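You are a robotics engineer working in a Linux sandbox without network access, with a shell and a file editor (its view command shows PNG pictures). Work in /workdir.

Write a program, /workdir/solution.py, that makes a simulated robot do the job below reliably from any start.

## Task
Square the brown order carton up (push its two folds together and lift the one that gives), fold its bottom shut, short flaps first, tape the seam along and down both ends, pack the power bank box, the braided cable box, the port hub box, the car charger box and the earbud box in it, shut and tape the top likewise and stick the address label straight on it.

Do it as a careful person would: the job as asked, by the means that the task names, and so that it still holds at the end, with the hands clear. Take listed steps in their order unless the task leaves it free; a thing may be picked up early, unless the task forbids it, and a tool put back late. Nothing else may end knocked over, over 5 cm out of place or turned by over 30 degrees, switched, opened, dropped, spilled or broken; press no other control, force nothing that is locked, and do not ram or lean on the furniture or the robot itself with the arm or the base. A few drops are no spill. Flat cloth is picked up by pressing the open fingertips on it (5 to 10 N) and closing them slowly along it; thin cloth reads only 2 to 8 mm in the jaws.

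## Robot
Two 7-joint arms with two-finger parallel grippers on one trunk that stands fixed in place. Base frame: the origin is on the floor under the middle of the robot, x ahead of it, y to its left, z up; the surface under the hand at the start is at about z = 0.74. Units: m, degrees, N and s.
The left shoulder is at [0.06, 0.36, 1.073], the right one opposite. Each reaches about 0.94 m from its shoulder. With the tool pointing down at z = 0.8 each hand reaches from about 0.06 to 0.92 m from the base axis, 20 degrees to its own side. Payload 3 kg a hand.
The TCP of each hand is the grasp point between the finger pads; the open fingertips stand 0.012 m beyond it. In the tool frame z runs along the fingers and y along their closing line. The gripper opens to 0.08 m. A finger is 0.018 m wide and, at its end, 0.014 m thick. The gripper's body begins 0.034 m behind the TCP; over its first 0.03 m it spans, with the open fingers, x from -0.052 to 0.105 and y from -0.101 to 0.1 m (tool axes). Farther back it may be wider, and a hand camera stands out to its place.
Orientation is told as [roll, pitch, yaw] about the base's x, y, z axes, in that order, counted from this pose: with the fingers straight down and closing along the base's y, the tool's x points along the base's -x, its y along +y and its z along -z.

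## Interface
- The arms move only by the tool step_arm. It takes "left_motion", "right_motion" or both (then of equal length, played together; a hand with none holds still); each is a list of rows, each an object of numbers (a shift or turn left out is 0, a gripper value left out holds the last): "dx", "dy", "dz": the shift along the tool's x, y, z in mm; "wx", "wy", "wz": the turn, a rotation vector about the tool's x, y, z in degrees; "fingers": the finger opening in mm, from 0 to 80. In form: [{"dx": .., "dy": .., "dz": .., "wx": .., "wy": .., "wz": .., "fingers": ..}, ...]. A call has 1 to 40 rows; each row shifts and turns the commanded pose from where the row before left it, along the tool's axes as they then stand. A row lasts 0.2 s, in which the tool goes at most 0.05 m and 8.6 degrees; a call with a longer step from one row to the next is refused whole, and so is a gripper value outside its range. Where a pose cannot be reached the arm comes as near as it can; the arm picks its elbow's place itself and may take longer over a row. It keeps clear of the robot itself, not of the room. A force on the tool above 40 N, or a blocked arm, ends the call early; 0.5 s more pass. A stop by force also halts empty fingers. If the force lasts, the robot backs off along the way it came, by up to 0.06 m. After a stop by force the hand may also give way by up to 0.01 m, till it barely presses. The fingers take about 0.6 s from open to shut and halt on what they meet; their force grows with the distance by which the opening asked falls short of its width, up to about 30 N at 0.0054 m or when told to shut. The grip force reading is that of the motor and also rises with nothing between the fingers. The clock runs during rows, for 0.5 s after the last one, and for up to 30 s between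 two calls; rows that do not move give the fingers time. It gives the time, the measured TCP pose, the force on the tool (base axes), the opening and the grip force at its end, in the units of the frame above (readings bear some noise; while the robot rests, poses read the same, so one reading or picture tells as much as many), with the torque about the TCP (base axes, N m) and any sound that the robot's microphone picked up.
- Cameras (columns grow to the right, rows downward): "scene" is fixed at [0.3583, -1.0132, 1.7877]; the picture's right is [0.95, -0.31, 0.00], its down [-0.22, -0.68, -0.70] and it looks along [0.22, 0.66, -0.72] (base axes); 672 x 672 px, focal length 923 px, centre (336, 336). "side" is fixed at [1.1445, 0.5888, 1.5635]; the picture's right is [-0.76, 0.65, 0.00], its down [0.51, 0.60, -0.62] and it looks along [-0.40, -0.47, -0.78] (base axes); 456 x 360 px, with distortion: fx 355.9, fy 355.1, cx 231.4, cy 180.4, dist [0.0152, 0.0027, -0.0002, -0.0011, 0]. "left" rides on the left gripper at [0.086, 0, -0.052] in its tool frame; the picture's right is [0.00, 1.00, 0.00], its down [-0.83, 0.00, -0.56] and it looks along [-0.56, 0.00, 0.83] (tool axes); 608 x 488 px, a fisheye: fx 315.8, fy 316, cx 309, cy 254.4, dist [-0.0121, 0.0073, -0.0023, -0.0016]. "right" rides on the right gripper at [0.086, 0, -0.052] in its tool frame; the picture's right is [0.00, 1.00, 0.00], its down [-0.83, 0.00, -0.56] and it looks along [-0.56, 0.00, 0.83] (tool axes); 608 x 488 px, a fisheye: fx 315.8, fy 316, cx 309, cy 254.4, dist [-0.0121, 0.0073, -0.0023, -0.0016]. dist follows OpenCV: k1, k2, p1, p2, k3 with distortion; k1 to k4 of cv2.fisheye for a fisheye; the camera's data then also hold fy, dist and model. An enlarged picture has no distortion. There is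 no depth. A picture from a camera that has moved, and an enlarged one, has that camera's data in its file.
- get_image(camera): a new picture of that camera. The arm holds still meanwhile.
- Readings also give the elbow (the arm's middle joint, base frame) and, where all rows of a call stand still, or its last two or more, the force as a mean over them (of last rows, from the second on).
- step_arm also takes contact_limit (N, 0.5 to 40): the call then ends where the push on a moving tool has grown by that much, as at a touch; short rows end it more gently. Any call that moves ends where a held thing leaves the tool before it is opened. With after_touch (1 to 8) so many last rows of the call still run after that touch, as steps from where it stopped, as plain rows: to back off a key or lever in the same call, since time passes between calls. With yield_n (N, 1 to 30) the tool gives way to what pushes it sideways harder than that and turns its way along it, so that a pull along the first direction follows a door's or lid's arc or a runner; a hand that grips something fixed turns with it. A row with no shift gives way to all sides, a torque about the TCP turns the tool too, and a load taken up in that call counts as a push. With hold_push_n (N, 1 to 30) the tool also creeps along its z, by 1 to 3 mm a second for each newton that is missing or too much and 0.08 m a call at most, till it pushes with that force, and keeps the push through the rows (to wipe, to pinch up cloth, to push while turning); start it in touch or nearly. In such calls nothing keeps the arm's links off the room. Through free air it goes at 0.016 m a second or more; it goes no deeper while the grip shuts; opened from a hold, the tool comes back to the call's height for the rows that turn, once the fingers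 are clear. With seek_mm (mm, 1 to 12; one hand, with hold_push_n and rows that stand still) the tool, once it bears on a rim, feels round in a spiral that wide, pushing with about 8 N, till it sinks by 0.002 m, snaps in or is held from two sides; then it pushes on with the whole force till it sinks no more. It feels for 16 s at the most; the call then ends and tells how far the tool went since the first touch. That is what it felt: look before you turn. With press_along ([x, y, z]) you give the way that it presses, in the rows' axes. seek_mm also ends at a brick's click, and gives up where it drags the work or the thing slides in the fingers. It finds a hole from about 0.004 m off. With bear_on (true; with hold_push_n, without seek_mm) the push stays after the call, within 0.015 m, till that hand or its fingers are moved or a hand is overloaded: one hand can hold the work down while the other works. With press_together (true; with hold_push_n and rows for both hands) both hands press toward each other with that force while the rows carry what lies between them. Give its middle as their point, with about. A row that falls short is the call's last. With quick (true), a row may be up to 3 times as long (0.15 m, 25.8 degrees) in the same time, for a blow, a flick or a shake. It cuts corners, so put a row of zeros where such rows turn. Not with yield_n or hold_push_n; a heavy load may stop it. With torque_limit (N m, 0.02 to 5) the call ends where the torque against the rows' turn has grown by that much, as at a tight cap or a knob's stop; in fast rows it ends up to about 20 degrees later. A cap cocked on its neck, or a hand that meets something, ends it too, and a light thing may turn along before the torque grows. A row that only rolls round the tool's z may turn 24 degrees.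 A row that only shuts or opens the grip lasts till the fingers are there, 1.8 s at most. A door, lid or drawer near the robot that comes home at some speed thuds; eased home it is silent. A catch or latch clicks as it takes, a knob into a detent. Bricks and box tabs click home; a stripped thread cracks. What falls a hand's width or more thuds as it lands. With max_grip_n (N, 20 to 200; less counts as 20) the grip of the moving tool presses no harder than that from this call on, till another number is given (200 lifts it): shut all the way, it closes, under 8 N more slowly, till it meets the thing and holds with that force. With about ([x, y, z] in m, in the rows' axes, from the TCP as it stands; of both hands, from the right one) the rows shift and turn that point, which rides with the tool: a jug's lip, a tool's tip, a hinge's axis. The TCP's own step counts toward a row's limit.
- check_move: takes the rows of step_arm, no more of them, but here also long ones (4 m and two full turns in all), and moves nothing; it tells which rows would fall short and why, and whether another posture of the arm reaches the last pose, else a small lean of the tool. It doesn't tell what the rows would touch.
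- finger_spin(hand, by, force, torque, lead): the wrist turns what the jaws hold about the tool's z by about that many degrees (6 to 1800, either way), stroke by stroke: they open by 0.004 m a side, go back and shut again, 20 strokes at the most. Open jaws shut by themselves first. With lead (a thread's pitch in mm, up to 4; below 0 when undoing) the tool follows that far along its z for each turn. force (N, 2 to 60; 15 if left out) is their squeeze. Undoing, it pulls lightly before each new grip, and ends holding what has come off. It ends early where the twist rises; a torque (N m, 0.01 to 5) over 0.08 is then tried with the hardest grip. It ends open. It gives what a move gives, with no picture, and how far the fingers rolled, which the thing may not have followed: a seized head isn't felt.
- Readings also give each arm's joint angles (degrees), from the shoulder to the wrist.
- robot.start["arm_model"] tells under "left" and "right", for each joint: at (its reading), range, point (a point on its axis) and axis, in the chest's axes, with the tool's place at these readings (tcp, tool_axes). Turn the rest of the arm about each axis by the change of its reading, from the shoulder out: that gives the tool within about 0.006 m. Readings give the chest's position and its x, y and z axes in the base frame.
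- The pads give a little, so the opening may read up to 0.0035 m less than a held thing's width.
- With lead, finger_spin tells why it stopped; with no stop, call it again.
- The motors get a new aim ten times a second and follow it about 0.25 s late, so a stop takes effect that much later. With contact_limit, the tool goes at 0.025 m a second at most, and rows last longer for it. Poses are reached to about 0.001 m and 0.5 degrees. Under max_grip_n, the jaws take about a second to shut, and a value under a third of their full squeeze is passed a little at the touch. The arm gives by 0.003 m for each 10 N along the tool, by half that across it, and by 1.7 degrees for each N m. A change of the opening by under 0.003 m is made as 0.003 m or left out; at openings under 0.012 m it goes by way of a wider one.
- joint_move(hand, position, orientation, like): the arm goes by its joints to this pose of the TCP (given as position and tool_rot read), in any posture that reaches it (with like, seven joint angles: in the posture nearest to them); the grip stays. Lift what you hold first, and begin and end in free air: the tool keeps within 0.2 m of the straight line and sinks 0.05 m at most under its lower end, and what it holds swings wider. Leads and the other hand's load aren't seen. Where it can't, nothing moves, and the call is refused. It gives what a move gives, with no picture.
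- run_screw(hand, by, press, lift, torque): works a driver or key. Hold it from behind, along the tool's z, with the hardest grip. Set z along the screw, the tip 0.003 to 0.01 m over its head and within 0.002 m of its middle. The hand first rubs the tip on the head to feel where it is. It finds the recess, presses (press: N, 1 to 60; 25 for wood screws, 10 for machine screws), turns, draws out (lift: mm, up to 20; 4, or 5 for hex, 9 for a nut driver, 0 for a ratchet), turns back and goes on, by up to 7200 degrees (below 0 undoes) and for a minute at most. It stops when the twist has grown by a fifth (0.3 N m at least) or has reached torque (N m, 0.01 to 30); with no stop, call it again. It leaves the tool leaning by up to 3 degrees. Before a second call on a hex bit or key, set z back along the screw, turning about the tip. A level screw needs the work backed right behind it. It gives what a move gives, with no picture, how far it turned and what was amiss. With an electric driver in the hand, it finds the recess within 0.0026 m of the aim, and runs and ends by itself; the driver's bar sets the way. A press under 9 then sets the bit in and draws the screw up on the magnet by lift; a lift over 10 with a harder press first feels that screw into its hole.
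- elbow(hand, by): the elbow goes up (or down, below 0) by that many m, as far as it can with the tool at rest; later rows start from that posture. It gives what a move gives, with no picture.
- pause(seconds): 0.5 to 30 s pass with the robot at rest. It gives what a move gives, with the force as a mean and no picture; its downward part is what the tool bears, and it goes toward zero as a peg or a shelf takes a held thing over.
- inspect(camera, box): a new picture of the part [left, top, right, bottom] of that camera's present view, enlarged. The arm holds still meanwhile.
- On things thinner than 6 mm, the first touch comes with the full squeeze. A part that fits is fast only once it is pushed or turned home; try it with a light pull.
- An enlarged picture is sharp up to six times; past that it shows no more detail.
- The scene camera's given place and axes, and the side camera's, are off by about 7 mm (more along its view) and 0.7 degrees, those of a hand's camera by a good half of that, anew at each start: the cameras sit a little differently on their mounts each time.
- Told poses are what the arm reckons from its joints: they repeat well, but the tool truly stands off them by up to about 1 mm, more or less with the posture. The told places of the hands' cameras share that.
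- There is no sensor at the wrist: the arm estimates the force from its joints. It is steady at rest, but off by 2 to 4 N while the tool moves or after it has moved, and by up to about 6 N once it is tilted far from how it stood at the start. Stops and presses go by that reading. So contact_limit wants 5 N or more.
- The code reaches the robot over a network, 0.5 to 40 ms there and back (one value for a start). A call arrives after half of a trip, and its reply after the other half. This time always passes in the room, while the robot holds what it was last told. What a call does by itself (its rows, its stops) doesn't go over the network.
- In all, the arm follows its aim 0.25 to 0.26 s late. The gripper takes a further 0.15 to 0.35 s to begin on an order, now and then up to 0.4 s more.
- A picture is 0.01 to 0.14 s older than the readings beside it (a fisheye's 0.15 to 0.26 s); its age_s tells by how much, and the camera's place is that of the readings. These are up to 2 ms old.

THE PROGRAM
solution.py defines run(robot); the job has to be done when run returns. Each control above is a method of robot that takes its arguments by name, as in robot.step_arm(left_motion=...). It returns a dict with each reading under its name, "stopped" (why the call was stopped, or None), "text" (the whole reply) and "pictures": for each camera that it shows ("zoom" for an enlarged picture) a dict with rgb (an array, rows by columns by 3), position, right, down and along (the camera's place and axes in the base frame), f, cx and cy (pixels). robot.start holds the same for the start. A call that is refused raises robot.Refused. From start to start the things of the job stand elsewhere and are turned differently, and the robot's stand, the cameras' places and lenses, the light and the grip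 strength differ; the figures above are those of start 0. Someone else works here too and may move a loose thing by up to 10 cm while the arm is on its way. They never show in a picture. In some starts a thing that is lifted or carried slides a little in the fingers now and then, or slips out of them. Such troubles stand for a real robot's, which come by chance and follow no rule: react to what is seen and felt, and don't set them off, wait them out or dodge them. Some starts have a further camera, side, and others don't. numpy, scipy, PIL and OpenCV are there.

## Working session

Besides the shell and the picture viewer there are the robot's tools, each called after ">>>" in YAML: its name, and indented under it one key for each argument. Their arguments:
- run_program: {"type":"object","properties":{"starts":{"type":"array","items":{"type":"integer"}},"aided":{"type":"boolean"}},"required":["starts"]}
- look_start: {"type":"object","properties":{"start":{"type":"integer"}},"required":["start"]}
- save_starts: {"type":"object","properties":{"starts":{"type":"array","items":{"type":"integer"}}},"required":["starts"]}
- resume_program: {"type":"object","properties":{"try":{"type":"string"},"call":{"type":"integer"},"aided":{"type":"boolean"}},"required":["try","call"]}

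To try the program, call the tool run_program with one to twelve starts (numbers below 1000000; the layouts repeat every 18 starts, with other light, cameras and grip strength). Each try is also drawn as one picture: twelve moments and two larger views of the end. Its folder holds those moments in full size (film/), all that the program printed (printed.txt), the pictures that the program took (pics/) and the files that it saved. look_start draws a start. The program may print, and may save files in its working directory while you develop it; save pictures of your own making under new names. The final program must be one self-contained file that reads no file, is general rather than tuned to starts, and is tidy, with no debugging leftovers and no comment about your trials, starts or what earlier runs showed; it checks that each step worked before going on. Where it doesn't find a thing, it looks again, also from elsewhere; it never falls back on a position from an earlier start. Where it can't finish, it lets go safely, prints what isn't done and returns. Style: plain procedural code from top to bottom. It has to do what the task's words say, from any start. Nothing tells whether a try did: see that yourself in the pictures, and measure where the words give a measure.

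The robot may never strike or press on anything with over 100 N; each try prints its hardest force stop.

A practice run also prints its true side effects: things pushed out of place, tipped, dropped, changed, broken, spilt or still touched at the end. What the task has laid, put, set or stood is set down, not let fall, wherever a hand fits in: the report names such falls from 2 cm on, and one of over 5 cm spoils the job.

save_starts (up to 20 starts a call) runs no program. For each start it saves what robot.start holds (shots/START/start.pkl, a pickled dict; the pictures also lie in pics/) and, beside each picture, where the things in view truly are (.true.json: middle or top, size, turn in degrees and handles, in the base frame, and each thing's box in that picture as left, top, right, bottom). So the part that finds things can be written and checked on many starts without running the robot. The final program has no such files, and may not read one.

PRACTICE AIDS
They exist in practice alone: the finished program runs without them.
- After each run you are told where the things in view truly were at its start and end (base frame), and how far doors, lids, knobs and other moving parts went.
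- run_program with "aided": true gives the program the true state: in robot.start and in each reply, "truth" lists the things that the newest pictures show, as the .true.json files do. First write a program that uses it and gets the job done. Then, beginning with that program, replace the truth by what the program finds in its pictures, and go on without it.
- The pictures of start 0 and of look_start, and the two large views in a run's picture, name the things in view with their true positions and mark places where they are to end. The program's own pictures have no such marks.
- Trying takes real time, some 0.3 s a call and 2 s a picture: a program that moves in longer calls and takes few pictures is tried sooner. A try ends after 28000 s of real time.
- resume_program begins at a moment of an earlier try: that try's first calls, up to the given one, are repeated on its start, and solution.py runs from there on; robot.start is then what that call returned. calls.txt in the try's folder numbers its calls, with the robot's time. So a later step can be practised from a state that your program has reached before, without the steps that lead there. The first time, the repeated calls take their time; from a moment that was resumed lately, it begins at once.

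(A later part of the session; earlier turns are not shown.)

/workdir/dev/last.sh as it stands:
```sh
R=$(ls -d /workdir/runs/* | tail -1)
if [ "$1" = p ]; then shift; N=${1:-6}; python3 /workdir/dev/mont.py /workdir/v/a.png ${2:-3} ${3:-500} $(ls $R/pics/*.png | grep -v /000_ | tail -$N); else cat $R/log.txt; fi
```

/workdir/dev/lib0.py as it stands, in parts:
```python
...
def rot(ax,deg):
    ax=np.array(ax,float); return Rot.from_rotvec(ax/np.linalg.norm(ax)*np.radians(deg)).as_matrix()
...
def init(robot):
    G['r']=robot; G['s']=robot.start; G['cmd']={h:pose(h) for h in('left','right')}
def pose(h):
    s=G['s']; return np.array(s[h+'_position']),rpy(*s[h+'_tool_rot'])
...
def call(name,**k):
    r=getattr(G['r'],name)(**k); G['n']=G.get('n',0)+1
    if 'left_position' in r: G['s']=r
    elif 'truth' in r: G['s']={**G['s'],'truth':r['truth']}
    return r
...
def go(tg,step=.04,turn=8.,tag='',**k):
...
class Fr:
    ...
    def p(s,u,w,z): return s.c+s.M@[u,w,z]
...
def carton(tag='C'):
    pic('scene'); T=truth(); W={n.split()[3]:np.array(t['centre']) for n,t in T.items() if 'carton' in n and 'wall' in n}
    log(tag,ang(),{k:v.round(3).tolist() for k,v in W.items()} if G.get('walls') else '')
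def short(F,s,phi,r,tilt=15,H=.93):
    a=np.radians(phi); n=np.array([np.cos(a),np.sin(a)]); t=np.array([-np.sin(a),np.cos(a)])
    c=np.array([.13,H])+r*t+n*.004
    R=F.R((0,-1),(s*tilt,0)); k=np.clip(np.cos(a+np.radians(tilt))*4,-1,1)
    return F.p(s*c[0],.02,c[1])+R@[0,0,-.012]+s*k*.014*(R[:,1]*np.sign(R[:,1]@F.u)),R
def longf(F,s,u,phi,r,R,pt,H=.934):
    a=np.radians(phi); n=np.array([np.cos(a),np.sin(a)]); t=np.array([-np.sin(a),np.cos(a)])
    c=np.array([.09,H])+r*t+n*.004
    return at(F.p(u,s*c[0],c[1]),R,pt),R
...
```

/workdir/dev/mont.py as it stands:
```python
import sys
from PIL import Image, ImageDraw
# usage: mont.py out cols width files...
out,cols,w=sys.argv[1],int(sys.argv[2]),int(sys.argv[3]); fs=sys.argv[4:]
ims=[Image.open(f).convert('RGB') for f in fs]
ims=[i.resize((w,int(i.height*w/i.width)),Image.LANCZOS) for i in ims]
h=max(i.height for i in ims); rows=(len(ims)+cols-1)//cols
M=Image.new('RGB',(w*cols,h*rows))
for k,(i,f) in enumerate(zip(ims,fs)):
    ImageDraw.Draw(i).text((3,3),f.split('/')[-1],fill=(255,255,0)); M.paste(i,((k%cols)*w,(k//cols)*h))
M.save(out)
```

>>> resume_program:
  try: "032_start11"
  call: 61
  aided: true

```text
start 11: the program ran to its end; ended at 123 s after 4 calls; force stops 1, the hardest at 53 N; side effects: order carton right bottom is still touched; order carton left bottom is still touched; order carton back bottom is still touched; picture: runs/034_start11/film.png
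truly, at the start (base frame, m): brown order carton middle [0.73, 0.09, 0.742], turned -90.0 degrees; power bank box middle [0.825, 0.285, 0.758], turned 1.0 degrees; brown order carton inside top [0.685, 0.09, 0.833], turned -90.0 degrees; braided cable box middle [0.83, 0.372, 0.753], turned -1.0 degrees; port hub box middle [0.81, -0.28, 0.754], turned 1.0 degrees; car charger box middle [0.68, 0.372, 0.758], turned -2.0 degrees; earbud box middle [0.685, 0.285, 0.759], turned 2.0 degrees; address label middle [0.815, -0.405, 0.815], turned -90.0 degrees; brown order carton left bottom flap middle [0.638, 0.13, 0.749], turned to 0.0 degrees (shut 90.0, open 0.0); brown order carton back bottom flap middle [0.634, -0.09, 0.752], turned to 0.0 degrees (shut 90.0, open 0.0); brown order carton right bottom flap middle [0.638, -0.13, 0.745], turned to -0.0 degrees (shut 90.0, open 0.0); brown order carton front bottom flap middle [0.634, 0.09, 0.742], turned to 0.0 degrees (shut 90.0, open 0.0); brown order carton back wall middle [0.73, -0.09, 0.752], turned to 178.0 degrees (shut 90.0, open 0.0); brown order carton left wall middle [0.73, 0.13, 0.749], turned to 2.0 degrees (shut 90.0, open 0.0); brown order carton back top flap middle [0.826, -0.09, 0.752], turned to 0.0 degrees (shut 90.0, open 0.0); red tape gun middle [0.646, -0.416, 0.769], turned 92.0 degrees
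truly, at the end (base frame, m): brown order carton middle [0.597, -0.044, 0.881], turned -53.0 degrees; power bank box middle [0.825, 0.285, 0.758], turned 1.0 degrees; brown order carton inside top [0.67, 0.011, 0.926], turned -53.0 degrees; braided cable box middle [0.83, 0.372, 0.753], turned -1.0 degrees; port hub box middle [0.81, -0.28, 0.754], turned 1.0 degrees; car charger box middle [0.68, 0.372, 0.758], turned -2.0 degrees; earbud box middle [0.681, 0.299, 0.759], turned 16.0 degrees; address label middle [0.815, -0.405, 0.815], turned -90.0 degrees; brown order carton right bottom flap middle [0.725, -0.06, 0.944], turned to 69.9 degrees (shut 90.0, open 0.0); brown order carton front bottom flap middle [0.597, -0.045, 0.978], turned to -0.8 degrees (shut 90.0, open 0.0); brown order carton back bottom flap middle [0.744, 0.066, 0.978], turned to 0.6 degrees (shut 90.0, open 0.0); brown order carton left bottom flap middle [0.616, 0.082, 0.946], turned to 67.6 degrees (shut 90.0, open 0.0); brown order carton back wall middle [0.744, 0.066, 0.881], turned to 90.2 degrees (shut 90.0, open 0.0); brown order carton right wall middle [0.751, -0.094, 0.881], turned to 89.8 degrees (shut 90.0, open 0.0); brown order carton left wall middle [0.591, 0.116, 0.881], turned to 89.8 degrees (shut 90.0, open 0.0); brown order carton front top flap middle [0.598, -0.044, 0.785], turned to 0.5 degrees (shut 90.0, open 0.0)
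truly, parts that move: brown order carton left bottom flap turns from 90 (shut) to 0 (open) degrees: 0 at the start, 0 to 67.6 on the way, 67.6 at the end; brown order carton back bottom flap turns from 90 (shut) to 0 (open) degrees: 0 at the start, 0 to 1.3 on the way, 0.6 at the end; brown order carton right bottom flap turns from 90 (shut) to 0 (open) degrees: -0 at the start, -0 to 69.9 on the way, 69.9 at the end; brown order carton front bottom flap turns from 90 (shut) to 0 (open) degrees: 0 at the start, -0.8 to 0 on the way, -0.8 at the end; brown order carton back wall turns from 90 (shut) to 0 (open) degrees: 178 at the start, 90.2 to 178 on the way, 90.2 at the end; brown order carton left wall turns from 90 (shut) to 0 (open) degrees: 2 at the start, 2 to 89.8 on the way, 89.8 at the end; brown order carton back top flap turns from 90 (shut) to 0 (open) degrees: 0 at the start, 0 to 0.8 on the way, 0.8 at the end; brown order carton right wall turns from 90 (shut) to 0 (open) degrees: 89.7 at the start, 89.6 to 89.8 on the way, 89.8 at the end
```

```bash
cd /workdir; sh dev/last.sh; tail -1 runs/034*/calls.txt; sh dev/last.sh p 4 4 400
```

```text
#1 [] t=120.3 stop=None bB=-0.0 bW=90.3 fB=-0.8 fT=1.1 lB=55.6 lW=89.7 rB=55.2 rW=89.7 C=[0.593, -0.047, 0.881] y-53.0 t90
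    l [0.6832, -0.0141, 1.0197] [-16.3, 40.0, 36.9] F [-0.2, 5.1, -0.2] w 0.0799 0.0
    r [0.601, -0.2406, 1.0582] [0.5, 0.1, 37.1] F [-2.0, -0.5, -0.1] w 0.0 19.2
#2 [] t=122.3 stop=None bB=1.3 bW=90.4 fB=-0.8 fT=1.0 lB=64.0 lW=89.6 rB=63.2 rW=89.6 C=[0.594, -0.047, 0.881] y-53.0 t90
    l [0.6812, -0.0167, 0.9678] [-15.6, 37.7, 37.7] F [-1.9, 4.3, 17.5] w 0.0799 0.2
    r [0.6006, -0.2408, 1.0584] [0.5, 0.0, 37.1] F [-1.2, -1.5, 0.2] w 0.0 18.8
#3 [] t=123.4 stop=stopped in row 3 (left hand): the force on the tool passed its limit at 53 N (the readings bB=0.7 bW=90.2 fB=-0.8 fT=0.5 lB=67.5 lW=89.8 rB=69.9 rW=89.8 C=[0.597, -0.044, 0.881] y-53.0 t90
    l [0.686, -0.0144, 0.9591] [-14.2, 33.4, 39.4] F [-0.3, 2.4, 1.0] w 0.0799 0.0
    r [0.6015, -0.2402, 1.0585] [0.5, 0.0, 37.1] F [-1.0, -0.5, -0.1] w 0.0 19.1
     ['stops so far: 1, the hardest at 53 N']
ABORT bB=0.6 bW=90.2 fB=-0.8 fT=0.5 lB=67.6 lW=89.8 rB=69.9 rW=89.8 C=[0.597, -0.044, 0.881] y-53.0 t90 
65 123.4 s get_image
```

View /workdir/v/a.png

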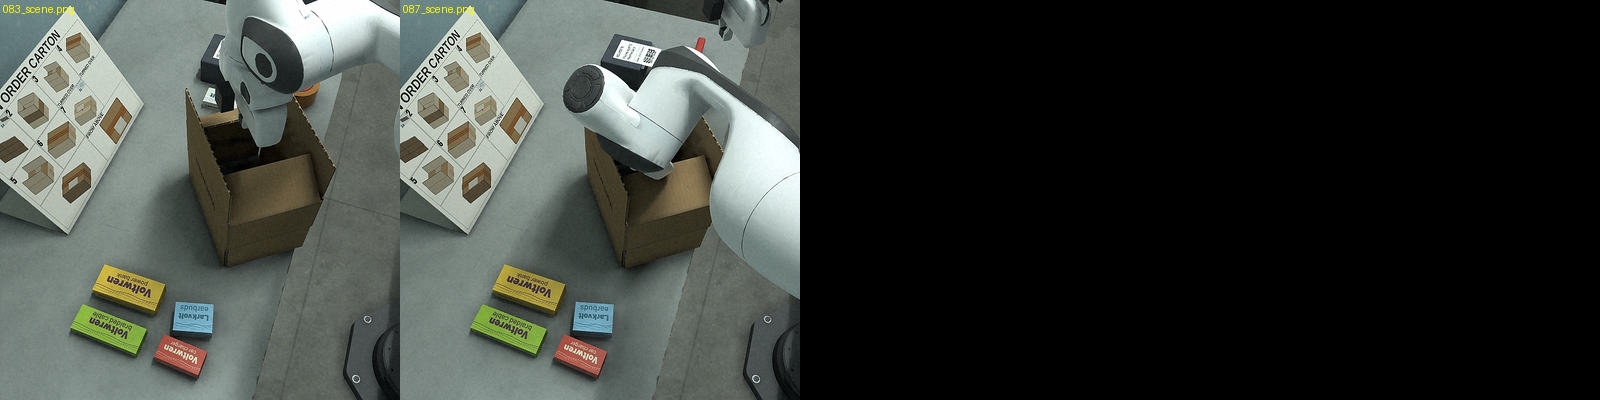

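```bash
cd /workdir; cat > dev/e1.py <<'E'
def main(robot):
    init(robot)
    F=Fr((.67,0),53)
    def sp(s,phi,r,lean,op=50):
        R=F.R((-s,0),(0,s*lean)); a=np.radians(phi); n=np.array([np.cos(a),-np.sin(a)]); t=np.array([np.sin(a),np.cos(a)])
        c=np.array([.09,.934])+r*t
        y=R[:,1]*np.sign(R[:,1]@F.w)*s
        return F.p(0,s*c[0],c[1])+R@[0,0,-.012]+y*op/2000,R,op
    def two(*x): return {'left':sp(1,*x),'right':sp(-1,*x)}
    def seq(xs,**k):
        w=[two(*x) for x in xs]; go({h:[x[h] for x in w] for h in w[0]},**k)
    w=two(-12,.065,8,70); go({h:(x[0]+[0,0,.04],x[1],70) for h,x in w.items()})
    seq([(-12,.065,8,70)],step=.02)
    for xs in ([(0,.065,8,60),(15,.065,5)],[(30,.065,0)],[(45,.065,-5)],[(60,.065,-10)],[(75,.065,-10)]): seq(xs,step=.01)
    call('pause',seconds=3)
    seq([(50,.065,-5),(25,.075,0),(15,.11,0)],step=.02); carton()
    up=lambda x,d: (x[0]+[0,0,d],x[1],0)
    a,b=short(F,-1,-15,.07,0),short(F,1,-15,.07,0)
    go({'left':[up(a,.04)],'right':[up(b,.04)]})
    xs=[(-15,.07,0),(0,.07,0),(15,.07,5),(30,.065,10),(45,.06),(60,.05),(70,.047),(78,.045)]
    go({'left':[short(F,-1,*x) for x in xs],'right':[short(F,1,*x) for x in xs]},step=.01); carton()
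    xs=[(60,.05),(40,.06),(20,.08,10),(10,.11,5)]
    go({'left':[short(F,-1,*x) for x in xs],'right':[short(F,1,*x) for x in xs]},step=.02); carton()
    R=F.R((0,-1))
    go({'right':(F.p(.15,-.2,1.06),R),'left':(F.p(0,.02,1.04),R)})
    go({'left':[(F.p(0,.02,.93),R),(F.p(0,.02,.89),R)]},step=.01)
    call('pause',seconds=10)
    go({'left':(F.p(0,.02,1.02),R)},step=.02); carton()
E
cat dev/lib0.py dev/e1.py > solution.py
```

```text
(no output)
```

>>> resume_program:
  try: "032_start11"
  call: 46
  aided: true

```text
start 11: the program ran to its end; ended at 130 s after 20 calls; force stops 0; side effects: none; picture: runs/035_start11/film.png
truly, at the start (base frame, m): brown order carton middle [0.73, 0.09, 0.742], turned -90.0 degrees; power bank box middle [0.825, 0.285, 0.758], turned 1.0 degrees; brown order carton inside top [0.685, 0.09, 0.833], turned -90.0 degrees; braided cable box middle [0.83, 0.372, 0.753], turned -1.0 degrees; port hub box middle [0.81, -0.28, 0.754], turned 1.0 degrees; car charger box middle [0.68, 0.372, 0.758], turned -2.0 degrees; earbud box middle [0.685, 0.285, 0.759], turned 2.0 degrees; address label middle [0.815, -0.405, 0.815], turned -90.0 degrees; brown order carton left bottom flap middle [0.638, 0.13, 0.749], turned to 0.0 degrees (shut 90.0, open 0.0); brown order carton back bottom flap middle [0.634, -0.09, 0.752], turned to 0.0 degrees (shut 90.0, open 0.0); brown order carton right bottom flap middle [0.638, -0.13, 0.745], turned to -0.0 degrees (shut 90.0, open 0.0); brown order carton front bottom flap middle [0.634, 0.09, 0.742], turned to 0.0 degrees (shut 90.0, open 0.0); brown order carton back wall middle [0.73, -0.09, 0.752], turned to 178.0 degrees (shut 90.0, open 0.0); brown order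 carton left wall middle [0.73, 0.13, 0.749], turned to 2.0 degrees (shut 90.0, open 0.0); brown order carton back top flap middle [0.826, -0.09, 0.752], turned to 0.0 degrees (shut 90.0, open 0.0); red tape gun middle [0.646, -0.416, 0.769], turned 92.0 degrees
truly, at the end (base frame, m): brown order carton middle [0.593, -0.05, 0.881], turned -52.0 degrees; power bank box middle [0.825, 0.285, 0.758], turned 1.0 degrees; brown order carton inside top [0.666, 0.006, 0.926], turned -52.0 degrees; braided cable box middle [0.83, 0.372, 0.753], turned -1.0 degrees; port hub box middle [0.81, -0.28, 0.754], turned 1.0 degrees; car charger box middle [0.68, 0.372, 0.758], turned -2.0 degrees; earbud box middle [0.681, 0.299, 0.759], turned 16.0 degrees; address label middle [0.815, -0.405, 0.815], turned -90.0 degrees; brown order carton back bottom flap middle [0.765, 0.074, 0.968], turned to -38.2 degrees (shut 90.0, open 0.0); brown order carton right bottom flap middle [0.727, -0.072, 0.956], turned to 53.0 degrees (shut 90.0, open 0.0); brown order carton left bottom flap middle [0.609, 0.078, 0.956], turned to 53.3 degrees (shut 90.0, open 0.0); brown order carton front bottom flap middle [0.571, -0.068, 0.968], turned to -39.0 degrees (shut 90.0, open 0.0); brown order carton back wall middle [0.743, 0.056, 0.881], turned to 92.1 degrees (shut 90.0, open 0.0); brown order carton right wall middle [0.749, -0.101, 0.881], turned to 87.9 degrees (shut 90.0, open 0.0); brown order carton left wall middle [0.588, 0.108, 0.881], turned to 87.9 degrees (shut 90.0, open 0.0); brown order carton back top flap middle [0.742, 0.056, 0.785], turned to 1.4 degrees (shut 90.0, open 0.0)
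truly, parts that move: brown order carton left bottom flap turns from 90 (shut) to 0 (open) degrees: 0 at the start, 0 to 90.6 on the way, 53.3 at the end; brown order carton back bottom flap turns from 90 (shut) to 0 (open) degrees: 0 at the start, -70.8 to 0 on the way, -38.2 at the end; brown order carton right bottom flap turns from 90 (shut) to 0 (open) degrees: -0 at the start, -1.5 to 90.4 on the way, 53 at the end; brown order carton front bottom flap turns from 90 (shut) to 0 (open) degrees: 0 at the start, -72 to 0.5 on the way, -39 at the end; brown order carton back wall turns from 90 (shut) to 0 (open) degrees: 178 at the start, 89.7 to 178 on the way, 92.1 at the end; brown order carton left wall turns from 90 (shut) to 0 (open) degrees: 2 at the start, 2 to 90.3 on the way, 87.9 at the end; brown order carton back top flap turns from 90 (shut) to 0 (open) degrees: 0 at the start, 0 to 1.5 on the way, 1.4 at the end; brown order carton right wall turns from 90 (shut) to 0 (open) degrees: 90.3 at the start, 87.9 to 90.3 on the way, 87.9 at the end
```

```bash
cd /workdir; sh dev/last.sh; tail -1 runs/035*/calls.txt; sh dev/last.sh p 4 4 400
```

```text
#1 [] t=91.9 stop=None bB=-0.0 bW=89.8 fB=-0.3 fT=1.4 lB=0.0 lW=90.2 rB=-1.5 rW=90.2 C=[0.598, -0.055, 0.881] y-53.0 t90
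    l [0.7599, 0.0686, 1.0463] [-8.1, -0.1, -52.8] F [-0.1, 1.3, 1.4] w 0.0702 0.0
    r [0.5796, -0.0682, 1.0447] [-7.9, 0.1, 127.0] F [-0.3, 0.5, 0.0] w 0.0702 0.1
#2 [] t=93.0 stop=None bB=-0.0 bW=89.8 fB=-0.3 fT=1.4 lB=0.0 lW=90.2 rB=-1.5 rW=90.2 C=[0.598, -0.055, 0.881] y-53.0 t90
    l [0.7594, 0.0682, 1.006] [-8.0, -0.1, -52.8] F [-0.9, 1.1, 0.6] w 0.0702 0.1
    r [0.5802, -0.0677, 1.0042] [-7.9, 0.1, 127.0] F [-1.0, 1.3, 0.5] w 0.0702 0.0
#3 [] t=94.1 stop=None bB=-12.2 bW=90.4 fB=-11.8 fT=1.3 lB=0.0 lW=89.6 rB=-1.5 rW=89.6 C=[0.596, -0.057, 0.882] y-53.0 t90
    l [0.7744, 0.0778, 1.0075] [-5.3, -0.1, -52.9] F [-4.1, -1.9, 0.5] w 0.0515 2.9
    r [0.5648, -0.0789, 1.007] [-5.0, 0.1, 127.1] F [3.5, 3.6, 0.6] w 0.0515 3.0
#4 [] t=95.0 stop=None bB=-26.1 bT=0.5 bW=90.5 fB=-24.4 fT=1.2 lB=0.0 lW=89.5 rB=-1.4 C=[0.596, -0.057, 0.881] y-52.0 t90
    l [0.7855, 0.0865, 1.0046] [-0.6, 0.1, -53.1] F [-6.4, -2.6, 1.9] w 0.0518 3.0
    r [0.554, -0.0874, 1.0042] [-0.6, 0.2, 127.0] F [4.7, 4.3, 1.6] w 0.0518 4.0
#5 [] t=95.9 stop=None bB=-40.7 bT=0.9 bW=90.5 fB=-39.4 fT=0.7 lB=0.0 lW=89.5 rB=-1.4 C=[0.596, -0.056, 0.881] y-53.0 t90
    l [0.7966, 0.0943, 0.9979] [4.7, -0.2, -53.3] F [-3.4, -4.1, 2.9] w 0.0511 2.4
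    r [0.5437, -0.0951, 0.9978] [4.3, 0.2, 127.0] F [4.1, 1.6, 6.3] w 0.0511 2.0
#6 [] t=96.8 stop=None bB=-55.2 bT=1.3 bW=90.5 fB=-54.9 fT=0.3 lB=0.0 lW=89.5 rB=-1.4 C=[0.597, -0.056, 0.881] y-53.0 t90
    l [0.8047, 0.101, 0.9876] [9.8, -0.2, -52.8] F [-0.7, -0.6, 5.6] w 0.0504 0.5
    r [0.536, -0.101, 0.987] [9.6, 0.2, 127.0] F [0.7, 1.0, 6.8] w 0.0504 0.6
#7 [] t=97.7 stop=None bB=-70.5 bT=1.1 bW=90.5 fB=-71.8 fT=0.5 lB=0.0 lW=89.5 rB=-1.4 C=[0.597, -0.056, 0.881] y-53.0 t90
    l [0.8104, 0.1058, 0.9719] [9.9, -0.1, -52.7] F [0.4, -0.2, 5.5] w 0.05 0.1
    r [0.53, -0.1057, 0.9697] [9.8, 0.1, 126.9] F [1.0, -0.2, 6.6] w 0.05 0.0
#9 [] t=102.9 stop=None bB=-38.6 bW=90.8 fB=-39.3 fT=0.5 lB=0.0 lW=89.2 rB=-1.4 rW=89.2 C=[0.597, -0.056, 0.881] y-52.0 t90
    l [0.7846, 0.0865, 1.0527] [0.0, -0.1, -53.0] F [0.5, 0.4, -0.8] w 0.0504 0.1
    r [0.5555, -0.0857, 1.0518] [0.4, 0.2, 127.0] F [-0.1, 0.3, 0.8] w 0.0504 0.0
C bB=-38.6 bW=90.8 fB=-39.3 fT=0.5 lB=0.0 lW=89.2 rB=-1.4 rW=89.2 C=[0.597, -0.056, 0.881] y-52.0 t90 
#11 [] t=106.0 stop=None bB=-38.6 bW=90.8 fB=-39.3 lB=0.0 lW=89.2 rB=-1.4 rT=-0.0 rW=89.2 C=[0.597, -0.056, 0.881] y-52.0 t90
    l [0.5859, 0.1444, 1.0495] [-0.2, 0.1, 36.9] F [0.6, -0.7, 0.0] w 0.0 19.1
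    r [0.7859, -0.1207, 1.0478] [-0.2, 0.2, 36.8] F [-0.4, 0.1, 0.7] w 0.0 20.4
#12 [] t=110.0 stop=None bB=-38.5 bW=91.0 fB=-39.3 lB=71.3 lW=89.0 rB=72.2 rT=-0.0 rW=89.0 C=[0.596, -0.055, 0.881] y-52.0 t90
    l [0.6328, 0.0828, 0.9583] [-15.2, 0.0, 37.1] F [-3.2, 5.3, 3.8] w 0.0 19.3
    r [0.7393, -0.0592, 0.9571] [14.8, -0.1, 36.9] F [2.3, -3.5, 2.7] w 0.0 20.8
C bB=-38.5 bW=91.0 fB=-39.3 lB=71.3 lW=89.0 rB=72.2 rT=-0.0 rW=89.0 C=[0.596, -0.055, 0.881] y-52.0 t90 
#14 [] t=112.1 stop=None bB=-38.5 bW=91.2 fB=-39.2 lB=34.1 lW=88.8 rB=34.4 rT=-0.0 rW=88.8 C=[0.595, -0.055, 0.881] y-52.0 t90
    l [0.6073, 0.1154, 1.0505] [-5.1, 0.2, 37.1] F [0.3, 0.5, 0.7] w 0.0 19.5
    r [0.7639, -0.0915, 1.0494] [4.7, 0.2, 36.9] F [0.4, -0.4, -0.8] w 0.0 20.1
C bB=-38.5 bW=91.2 fB=-39.2 lB=34.1 lW=88.8 rB=34.4 rT=-0.0 rW=88.8 C=[0.595, -0.055, 0.881] y-52.0 t90 
#16 [] t=113.8 stop=None bB=-38.5 bT=0.9 bW=91.2 fB=-39.2 lB=34.1 lW=88.8 rB=34.4 rW=88.8 C=[0.595, -0.055, 0.881] y-52.0 t90
    l [0.6864, 0.0128, 1.0405] [-0.2, 0.2, 37.3] F [-0.1, 0.0, 0.0] w 0.0 20.1
    r [0.6, -0.2395, 1.0603] [-0.1, -0.3, 37.1] F [-1.1, -0.8, 1.1] w 0.0 20.1
#17 [] t=117.3 stop=None bB=-38.2 bT=1.4 bW=92.1 fT=0.5 lB=90.4 lW=87.9 rB=90.1 rW=87.9 C=[0.593, -0.051, 0.881] y-52.0 t90
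    l [0.6864, 0.0112, 0.8954] [-0.1, -0.2, 37.1] F [-2.3, 1.7, 9.5] w 0.0 19.4
    r [0.5996, -0.24, 1.0602] [-0.1, -0.1, 37.0] F [-2.2, 0.2, 1.4] w 0.0 20.3
#19 [] t=129.7 stop=None bB=-38.2 bT=1.4 bW=92.1 fB=-39.0 lB=53.3 lW=87.9 rB=53.0 rW=87.9 C=[0.593, -0.05, 0.881] y-52.0 t90
    l [0.6857, 0.0119, 1.022] [0.1, 0.1, 37.1] F [0.6, 0.0, -0.4] w 0.0 19.4
    r [0.5999, -0.24, 1.0598] [-0.1, -0.1, 37.0] F [-2.2, 0.2, 1.1] w 0.0 20.8
C bB=-38.2 bT=1.4 bW=92.1 fB=-39.0 lB=53.3 lW=87.9 rB=53.0 rW=87.9 C=[0.593, -0.05, 0.881] y-52.0 t90 
66 129.7 s get_image
```

View /workdir/v/a.png

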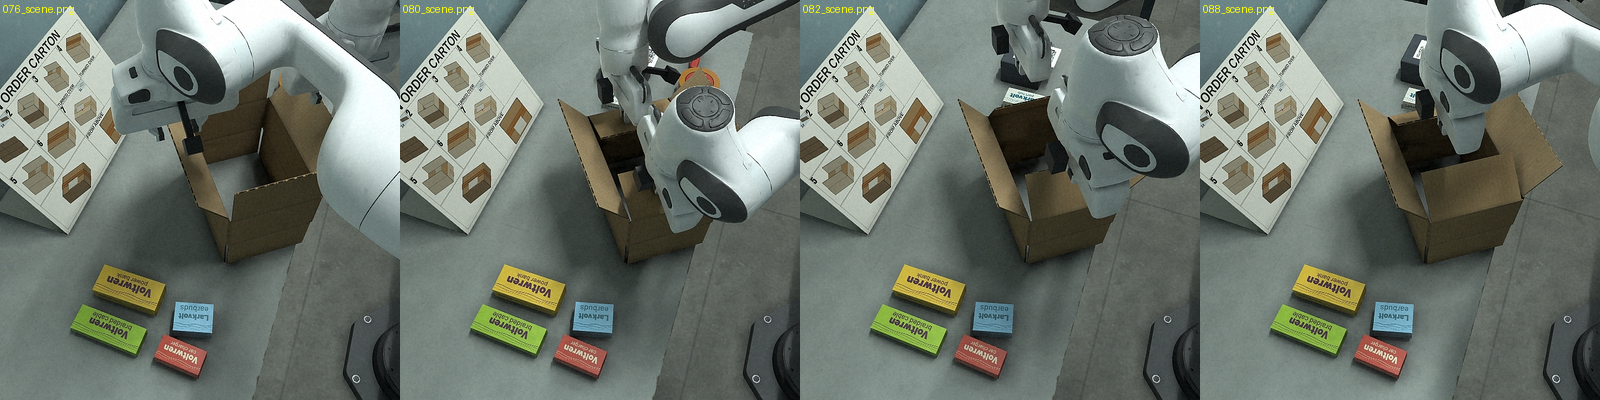

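```bash
cd /workdir; cat > dev/e1.py <<'E'
def main(robot):
    init(robot)
    F=Fr((.667,.004),53)
    R0_=F.R((0,-1)); RH=rot(F.u,-35)@rot(F.w,-16)@R0_
    go({'left':(F.p(.028,.015,1.01),RH,80)})
    go({'left':[(F.p(.028,.015,.96),RH,80),(F.p(.028,.015,.929),RH,80)]},step=.01)
    def fr(phi,r,lean):
        R=F.R((0,-1),(0,-lean)); return longf(F,-1,.01,phi,r,R,[-.009 if phi+lean<90 else .009,0,.012])
    a=fr(-55,.078,75)
    go({'right':[(a[0]-.03*F.w+[0,0,.0],a[1],0),a]},step=.02)
    for p in (-35,-20,-5,10,25,40,55):
        go({'right':[fr(p,.078,70)]},step=.005)
    carton()
E
cat dev/lib0.py dev/e1.py > solution.py
```

```text
(no output)
```

>>> resume_program:
  try: "035_start11"
  call: 66
  aided: true

```text
start 11: the program ran to its end; ended at 148 s after 11 calls; force stops 0; side effects: order carton right bottom is still touched; order carton front bottom is still touched; order carton left bottom is still touched; picture: runs/036_start11/film.png
truly, at the start (base frame, m): brown order carton middle [0.73, 0.09, 0.742], turned -90.0 degrees; power bank box middle [0.825, 0.285, 0.758], turned 1.0 degrees; brown order carton inside top [0.685, 0.09, 0.833], turned -90.0 degrees; braided cable box middle [0.83, 0.372, 0.753], turned -1.0 degrees; port hub box middle [0.81, -0.28, 0.754], turned 1.0 degrees; car charger box middle [0.68, 0.372, 0.758], turned -2.0 degrees; earbud box middle [0.685, 0.285, 0.759], turned 2.0 degrees; address label middle [0.815, -0.405, 0.815], turned -90.0 degrees; brown order carton left bottom flap middle [0.638, 0.13, 0.749], turned to 0.0 degrees (shut 90.0, open 0.0); brown order carton back bottom flap middle [0.634, -0.09, 0.752], turned to 0.0 degrees (shut 90.0, open 0.0); brown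 order carton right bottom flap middle [0.638, -0.13, 0.745], turned to -0.0 degrees (shut 90.0, open 0.0); brown order carton front bottom flap middle [0.634, 0.09, 0.742], turned to 0.0 degrees (shut 90.0, open 0.0); brown order carton back wall middle [0.73, -0.09, 0.752], turned to 178.0 degrees (shut 90.0, open 0.0); brown order carton left wall middle [0.73, 0.13, 0.749], turned to 2.0 degrees (shut 90.0, open 0.0); brown order carton back top flap middle [0.826, -0.09, 0.752], turned to 0.0 degrees (shut 90.0, open 0.0); red tape gun middle [0.646, -0.416, 0.769], turned 92.0 degrees
truly, at the end (base frame, m): brown order carton middle [0.596, -0.046, 0.881], turned -52.0 degrees; power bank box middle [0.825, 0.285, 0.758], turned 1.0 degrees; brown order carton inside top [0.669, 0.01, 0.926], turned -52.0 degrees; braided cable box middle [0.83, 0.372, 0.753], turned -1.0 degrees; port hub box middle [0.81, -0.28, 0.754], turned 1.0 degrees; car charger box middle [0.68, 0.372, 0.758], turned -2.0 degrees; earbud box middle [0.681, 0.299, 0.759], turned 16.0 degrees; address label middle [0.815, -0.405, 0.815], turned -90.0 degrees; brown order carton front bottom flap middle [0.623, -0.025, 0.962], turned to 49.2 degrees (shut 90.0, open 0.0); brown order carton right bottom flap middle [0.725, -0.06, 0.925], turned to 94.6 degrees (shut 90.0, open 0.0); brown order carton back wall middle [0.745, 0.061, 0.881], turned to 92.1 degrees (shut 90.0, open 0.0); brown order carton right wall middle [0.751, -0.097, 0.881], turned to 87.9 degrees (shut 90.0, open 0.0); brown order carton left bottom flap middle [0.617, 0.075, 0.928], turned to 90.5 degrees (shut 90.0, open 0.0); brown order carton back bottom flap middle [0.768, 0.078, 0.968], turned to -38.1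 degrees (shut 90.0, open 0.0); brown order carton back top flap middle [0.743, 0.059, 0.785], turned to 4.1 degrees (shut 90.0, open 0.0); brown order carton left wall middle [0.59, 0.112, 0.881], turned to 87.9 degrees (shut 90.0, open 0.0)
truly, parts that move: brown order carton left bottom flap turns from 90 (shut) to 0 (open) degrees: 0 at the start, 0 to 91.1 on the way, 90.5 at the end; brown order carton back bottom flap turns from 90 (shut) to 0 (open) degrees: 0 at the start, -70.8 to 0 on the way, -38.1 at the end; brown order carton right bottom flap turns from 90 (shut) to 0 (open) degrees: -0 at the start, -1.5 to 95.5 on the way, 94.6 at the end; brown order carton front bottom flap turns from 90 (shut) to 0 (open) degrees: 0 at the start, -72 to 49.2 on the way, 49.2 at the end; brown order carton back wall turns from 90 (shut) to 0 (open) degrees: 178 at the start, 89.8 to 178 on the way, 92.1 at the end; brown order carton left wall turns from 90 (shut) to 0 (open) degrees: 2 at the start, 2 to 90.2 on the way, 87.9 at the end; brown order carton back top flap turns from 90 (shut) to 0 (open) degrees: 0 at the start, 0 to 4.1 on the way, 4.1 at the end; brown order carton right wall turns from 90 (shut) to 0 (open) degrees: 90.2 at the start, 87.9 to 90.2 on the way, 87.9 at the end
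```

```bash
cd /workdir; sh dev/last.sh; tail -1 runs/036*/calls.txt; sh dev/last.sh p 1 1 600
```

```text
#1 [] t=131.2 stop=None bB=-38.2 bT=1.4 bW=92.1 fB=-39.0 lB=53.3 lW=87.9 rB=53.0 rW=87.9 C=[0.593, -0.05, 0.881] y-52.0 t90
    l [0.6954, -0.0095, 1.011] [-16.2, 35.0, 36.7] F [-1.0, 2.2, 0.4] w 0.0796 0.0
    r [0.5996, -0.2402, 1.06] [-0.1, -0.1, 37.0] F [-2.1, 0.1, 1.4] w 0.0 20.6
#2 [] t=133.6 stop=None bB=-38.2 bT=1.2 bW=92.0 fB=-39.0 lB=89.7 lW=88.0 rB=94.0 rW=88.0 C=[0.592, -0.05, 0.881] y-52.0 t90
    l [0.6963, -0.0098, 0.9313] [-15.8, 34.9, 36.8] F [-0.3, 1.8, 5.5] w 0.0796 0.0
    r [0.5996, -0.2402, 1.0601] [-0.1, -0.1, 37.0] F [-2.0, 0.3, 1.2] w 0.0 20.2
#3 [] t=136.8 stop=None bB=-38.2 bT=1.2 bW=92.0 fB=-39.0 lB=90.4 lW=88.0 rB=94.5 rW=88.0 C=[0.592, -0.05, 0.881] y-52.0 t90
    l [0.6965, -0.0098, 0.9307] [-15.9, 34.9, 36.9] F [-1.5, 1.9, 5.9] w 0.0796 0.1
    r [0.5372, -0.1069, 0.97] [0.0, -74.8, 36.9] F [-1.8, -0.5, -0.2] w 0.0 20.5
#4 [] t=138.5 stop=None bB=-38.2 bT=1.2 bW=92.0 fB=-34.6 lB=90.4 lW=88.0 rB=94.6 rW=88.0 C=[0.592, -0.05, 0.881] y-52.0 t90
    l [0.6965, -0.0098, 0.9306] [-15.9, 34.9, 36.9] F [-1.1, 2.7, 5.3] w 0.0796 0.3
    r [0.551, -0.0959, 0.9916] [0.7, -69.9, 36.2] F [-1.3, -3.0, -0.6] w 0.0 20.7
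#5 [] t=140.0 stop=None bB=-38.2 bT=1.2 bW=92.1 fB=-20.8 lB=90.5 lW=87.9 rB=94.6 rW=87.9 C=[0.592, -0.049, 0.882] y-52.0 t90
    l [0.6967, -0.0095, 0.9307] [-15.9, 34.9, 36.9] F [0.8, 2.4, 4.5] w 0.0796 0.1
    r [0.5645, -0.0852, 1.0012] [0.6, -69.8, 36.3] F [-4.3, -1.1, 0.3] w 0.0 20.4
#6 [] t=141.5 stop=None bB=-38.2 bT=1.2 bW=92.1 fB=-6.6 lB=90.6 lW=87.9 rB=94.8 rW=87.9 C=[0.593, -0.049, 0.882] y-52.0 t90
    l [0.697, -0.0091, 0.9309] [-16.0, 34.8, 36.9] F [1.9, 3.3, 4.9] w 0.0796 0.1
    r [0.5803, -0.0735, 1.0071] [0.6, -69.9, 36.2] F [-2.9, -2.9, -0.6] w 0.0 20.6
#7 [] t=143.0 stop=None bB=-38.2 bT=1.4 bW=92.1 fB=8.3 lB=90.6 lW=87.9 rB=94.7 rW=87.9 C=[0.593, -0.049, 0.882] y-52.0 t90
    l [0.697, -0.0091, 0.9309] [-16.0, 34.8, 36.9] F [1.9, 3.4, 4.7] w 0.0796 0.1
    r [0.5968, -0.0614, 1.0072] [0.6, -69.8, 36.3] F [-3.8, -1.7, -0.7] w 0.0 20.0
#8 [] t=144.7 stop=None bB=-38.2 bT=0.6 bW=92.1 fB=21.4 lB=91.1 lW=87.9 rB=95.5 rW=87.9 C=[0.593, -0.048, 0.885] y-52.0 t91
    l [0.6974, -0.0083, 0.9309] [-15.9, 34.8, 36.9] F [2.6, 4.5, 5.0] w 0.0796 0.2
    r [0.6172, -0.0468, 1.0189] [0.6, -69.8, 36.3] F [-3.4, -2.0, -0.3] w 0.0 20.0
#9 [] t=146.2 stop=None bB=-38.2 bT=2.5 bW=92.1 fB=35.5 lB=90.9 lW=87.9 rB=95.2 rW=87.9 C=[0.595, -0.047, 0.883] y-52.0 t91
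    l [0.6974, -0.0081, 0.9306] [-16.0, 34.8, 36.8] F [3.1, 4.0, 4.6] w 0.0796 0.0
    r [0.6311, -0.0358, 1.0091] [0.6, -69.8, 36.3] F [-5.1, -3.7, 1.7] w 0.0 20.8
#10 [] t=147.7 stop=None bB=-38.1 bT=4.1 bW=92.1 fB=49.2 lB=90.5 lW=87.9 rB=94.6 rW=87.9 C=[0.596, -0.046, 0.881] y-52.0 t90
    l [0.6972, -0.0083, 0.9306] [-16.0, 34.8, 36.8] F [2.3, 4.1, 5.4] w 0.0796 0.2
    r [0.6426, -0.027, 0.9959] [0.6, -70.0, 36.3] F [-6.3, -2.2, 2.7] w 0.0 20.7
C bB=-38.1 bT=4.1 bW=92.1 fB=49.2 lB=90.5 lW=87.9 rB=94.6 rW=87.9 C=[0.596, -0.046, 0.881] y-52.0 t90 
77 147.7 s get_image
```

View /workdir/v/a.png

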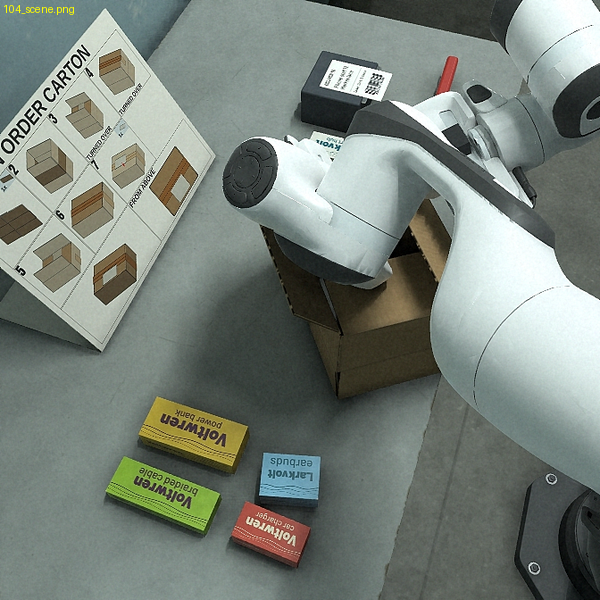

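```bash
cd /workdir; cat >> dev/lib0.py <<'E'
def onflap(F,s,u,phi,r,R,half=(.009,.014),H=.934,base=.09):
    a=np.radians(phi); n=F.M@[0,s*np.cos(a),np.sin(a)]; t=F.M@[0,-s*np.sin(a),np.cos(a)]
    c=F.p(u,s*base,H)+r*t+n*(.004+half[0]*abs(n@R[:,0])+half[1]*abs(n@R[:,1]))
    return c-.012*R[:,2],R
E
cat > dev/e1.py <<'E'
def main(robot):
    init(robot)
    F=Fr((.668,.008),53)
    def fr(phi,r,lean,u=.01): return onflap(F,-1,u,phi,r,F.R((0,-1),(0,-lean)))
    go({'right':[fr(60,.07,65),fr(68,.065,60)]},step=.005)
    p,R=pose('left'); go({'left':(p+.02*F.w+[0,0,.09],None)},step=.02)
    go({'right':[fr(80,.06,50),fr(90,.055,45),fr(98,.055,45)]},step=.005); carton()
    def bk(phi,r,lean): return onflap(F,1,-.035,phi,r,F.R((-1,0),(0,lean)))
    a=bk(-50,.07,-15)
    go({'left':[(F.p(-.035,.1,1.06),F.R((-1,0)),0),(a[0]+[0,0,.05],a[1]),a]},step=.02)
    for x in ((-35,.07,-15),(-15,.07,-10),(5,.07,-5),(25,.07,0),(45,.068,5),(65,.062,10),(80,.058,12),(95,.055,12)):
        go({'left':[bk(*x)]},step=.008)
    call('pause',seconds=10); carton()
    go({'left':[bk(60,.06,5),bk(35,.09,0)],'right':[fr(60,.06,45),fr(35,.09,45)]},step=.02); carton()
    go({'right':(F.p(.1,-.22,1.05),F.R((0,-1))),'left':(F.p(-.06,0,1.04),F.R((-1,0)),80)})
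    go({'left':[(F.p(-.06,0,.98),None),(F.p(-.06,0,.945),None)]},step=.01); carton()
E
cat dev/lib0.py dev/e1.py > solution.py
```

```text
(no output)
```

>>> resume_program:
  try: "036_start11"
  call: 77
  aided: true

```text
start 11: the program ran to its end; ended at 162 s after 11 calls; force stops 1, the hardest at 40 N; side effects: order carton is still touched; order carton back bottom is still touched; order carton front bottom is still touched; picture: runs/037_start11/film.png
truly, at the start (base frame, m): brown order carton middle [0.73, 0.09, 0.742], turned -90.0 degrees; power bank box middle [0.825, 0.285, 0.758], turned 1.0 degrees; brown order carton inside top [0.685, 0.09, 0.833], turned -90.0 degrees; braided cable box middle [0.83, 0.372, 0.753], turned -1.0 degrees; port hub box middle [0.81, -0.28, 0.754], turned 1.0 degrees; car charger box middle [0.68, 0.372, 0.758], turned -2.0 degrees; earbud box middle [0.685, 0.285, 0.759], turned 2.0 degrees; address label middle [0.815, -0.405, 0.815], turned -90.0 degrees; brown order carton left bottom flap middle [0.638, 0.13, 0.749], turned to 0.0 degrees (shut 90.0, open 0.0); brown order carton back bottom flap middle [0.634, -0.09, 0.752], turned to 0.0 degrees (shut 90.0, open 0.0); brown order carton right bottom flap middle [0.638, -0.13, 0.745], turned to -0.0 degrees (shut 90.0, open 0.0); brown order carton front bottom flap middle [0.634, 0.09, 0.742], turned to 0.0 degrees (shut 90.0, open 0.0); brown order carton back wall middle [0.73, -0.09, 0.752], turned to 178.0 degrees (shut 90.0, open 0.0); brown order carton left wall middle [0.73, 0.13, 0.749], turned to 2.0 degrees (shut 90.0, open 0.0); brown order carton back top flap middle [0.826, -0.09, 0.752], turned to 0.0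 degrees (shut 90.0, open 0.0); red tape gun middle [0.646, -0.416, 0.769], turned 92.0 degrees
truly, at the end (base frame, m): brown order carton middle [0.559, -0.082, 0.881], turned -50.0 degrees; power bank box middle [0.825, 0.285, 0.758], turned 1.0 degrees; brown order carton inside top [0.63, -0.023, 0.926], turned -50.0 degrees; braided cable box middle [0.83, 0.372, 0.753], turned -1.0 degrees; port hub box middle [0.81, -0.28, 0.754], turned 1.0 degrees; car charger box middle [0.68, 0.372, 0.758], turned -2.0 degrees; earbud box middle [0.681, 0.299, 0.759], turned 16.0 degrees; address label middle [0.815, -0.405, 0.815], turned -90.0 degrees; brown order carton front bottom flap middle [0.594, -0.053, 0.936], turned to 84.8 degrees (shut 90.0, open 0.0); brown order carton back bottom flap middle [0.71, 0.034, 0.977], turned to -8.3 degrees (shut 90.0, open 0.0); brown order carton right bottom flap middle [0.688, -0.091, 0.929], turned to 89.3 degrees (shut 90.0, open 0.0); brown order carton left bottom flap middle [0.576, 0.04, 0.929], turned to 89.6 degrees (shut 90.0, open 0.0); brown order carton back wall middle [0.705, 0.03, 0.881], turned to 92.1 degrees (shut 90.0, open 0.0); brown order carton right wall middle [0.716, -0.127, 0.881], turned to 87.9 degrees (shut 90.0, open 0.0); brown order carton left wall middle [0.548, 0.076, 0.881], turned to 87.9 degrees (shut 90.0, open 0.0); brown order carton back top flap middle [0.706, 0.031, 0.785], turned to -1.1 degrees (shut 90.0, open 0.0)
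truly, parts that move: brown order carton left bottom flap turns from 90 (shut) to 0 (open) degrees: 0 at the start, 0 to 91.1 on the way, 89.6 at the end; brown order carton back bottom flap turns from 90 (shut) to 0 (open) degrees: 0 at the start, -64.3 to 0 on the way, -8.3 at the end; brown order carton right bottom flap turns from 90 (shut) to 0 (open) degrees: -0 at the start, -0 to 95.5 on the way, 89.3 at the end; brown order carton front bottom flap turns from 90 (shut) to 0 (open) degrees: 0 at the start, -39 to 90.2 on the way, 84.8 at the end; brown order carton back wall turns from 90 (shut) to 0 (open) degrees: 178 at the start, 92 to 178 on the way, 92.1 at the end; brown order carton left wall turns from 90 (shut) to 0 (open) degrees: 2 at the start, 2 to 88 on the way, 87.9 at the end; brown order carton back top flap turns from 90 (shut) to 0 (open) degrees: 0 at the start, -5.9 to 4.1 on the way, -1.1 at the end; brown order carton right wall turns from 90 (shut) to 0 (open) degrees: 87.9 at the start, 87.9 to 88 on the way, 87.9 at the end
```

```bash
cd /workdir; sh dev/last.sh; tail -1 runs/037*/calls.txt; sh dev/last.sh p 4 4 400
```

```text
#1 [] t=149.2 stop=None bB=-38.1 bT=2.7 bW=92.1 fB=63.9 lB=90.6 lW=87.9 rB=94.8 rW=87.9 C=[0.594, -0.048, 0.881] y-52.0 t90
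    l [0.6953, -0.0098, 0.9305] [-15.9, 34.9, 36.9] F [-1.9, 3.0, 5.5] w 0.0796 0.0
    r [0.641, -0.0249, 0.9757] [-0.8, -60.4, 37.9] F [-1.2, -0.9, 8.7] w 0.0 20.2
#2 [] t=150.8 stop=None bB=-38.1 bW=92.1 fB=64.3 fT=1.9 lB=89.2 lW=87.9 rB=87.4 rW=87.9 C=[0.594, -0.048, 0.881] y-52.0 t90
    l [0.7097, 0.0013, 1.0189] [-16.0, 35.0, 36.8] F [0.1, 3.2, -0.5] w 0.0796 0.0
    r [0.6409, -0.025, 0.9753] [-0.8, -60.4, 38.0] F [-1.7, -1.2, 8.0] w 0.0 20.7
#3 [] t=152.7 stop=None bB=-38.1 bW=92.1 fB=90.0 fT=6.5 lB=89.7 lW=87.9 rB=89.7 rW=87.9 C=[0.586, -0.053, 0.881] y-52.0 t90
    l [0.7098, 0.0018, 1.0191] [-16.1, 35.0, 36.8] F [-0.4, 4.0, -0.1] w 0.0796 0.1
    r [0.6413, -0.0239, 0.9482] [-0.2, -45.2, 37.4] F [-0.3, 0.7, 7.6] w 0.0 20.5
C bB=-38.1 bW=92.1 fB=90.0 fT=6.5 lB=89.7 lW=87.9 rB=89.7 rW=87.9 C=[0.586, -0.053, 0.881] y-52.0 t90 
#5 [] t=157.0 stop=None bB=-64.3 bW=92.1 fB=90.2 fT=7.6 lB=89.9 lW=87.9 rB=89.9 rW=87.9 C=[0.572, -0.069, 0.881] y-51.0 t90
    l [0.7653, 0.1276, 0.9853] [15.4, -0.2, -52.7] F [5.4, 7.0, 8.0] w 0.0 20.0
    r [0.6401, -0.0259, 0.9478] [-0.3, -44.9, 37.3] F [-4.4, -3.5, 8.0] w 0.0 20.5
#6 [] t=157.9 stop=None bB=-54.7 bW=92.1 fB=90.2 fT=7.2 lB=89.9 lW=87.9 rB=89.9 rW=87.9 C=[0.571, -0.07, 0.881] y-51.0 t90
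    l [0.7582, 0.1219, 0.9984] [15.4, -0.2, -52.7] F [4.5, 5.7, 7.4] w 0.0 20.4
    r [0.64, -0.0258, 0.9477] [-0.3, -44.9, 37.3] F [-4.8, -3.4, 7.7] w 0.0 20.7
#7 [] t=159.0 stop=None bB=-41.7 bW=92.1 fB=90.1 fT=6.7 lB=89.8 lW=87.9 rB=89.8 rW=87.9 C=[0.569, -0.072, 0.881] y-51.0 t90
    l [0.7461, 0.1125, 1.0125] [10.6, -0.3, -52.7] F [5.4, 6.4, 7.9] w 0.0 19.8
    r [0.64, -0.0258, 0.9478] [-0.3, -44.9, 37.3] F [-5.0, -3.3, 8.0] w 0.0 20.5
#8 [] t=160.1 stop=None bB=-33.4 bT=-4.6 bW=92.1 fB=85.4 lB=89.6 lW=87.9 rB=89.3 rW=87.9 C=[0.559, -0.082, 0.881] y-50.0 t90
    l [0.7286, 0.098, 1.0201] [5.4, -0.5, -52.6] F [5.6, 3.3, 9.3] w 0.0 20.2
    r [0.6395, -0.0255, 0.9459] [-0.2, -44.5, 37.3] F [-4.8, -2.3, 5.7] w 0.0 19.9
#9 [] t=161.4 stop=None bB=-17.7 bT=-5.9 bW=92.1 fB=85.2 lB=89.6 lW=87.9 rB=89.3 rW=87.9 C=[0.558, -0.083, 0.881] y-50.0 t90
    l [0.7103, 0.083, 1.0279] [0.3, -0.8, -52.7] F [7.3, 5.3, 22.8] w 0.0 20.7
    r [0.6384, -0.0266, 0.9454] [-0.2, -44.4, 37.3] F [-7.2, -4.1, 4.8] w 0.0 19.6
#10 [] t=162.4 stop=stopped in row 3 (left hand): the force on the tool passed its limit at 40 N (the readings bB=-8.3 bT=-1.1 bW=92.1 fB=84.8 lB=89.6 lW=87.9 rB=89.3 rW=87.9 C=[0.559, -0.082, 0.881] y-50.0 t90
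    l [0.7024, 0.0785, 1.0159] [-1.7, -0.5, -52.7] F [-0.3, 3.9, 4.2] w 0.0 0.0
    r [0.6399, -0.0254, 0.9463] [-0.3, -44.6, 37.4] F [-0.9, -1.3, 1.6] w 0.0 20.9
     ['stops so far: 1, the hardest at 40 N']
ABORT bB=-8.3 bT=-1.1 bW=92.1 fB=84.8 lB=89.6 lW=87.9 rB=89.3 rW=87.9 C=[0.559, -0.082, 0.881] y-50.0 t90 
88 162.5 s get_image
```

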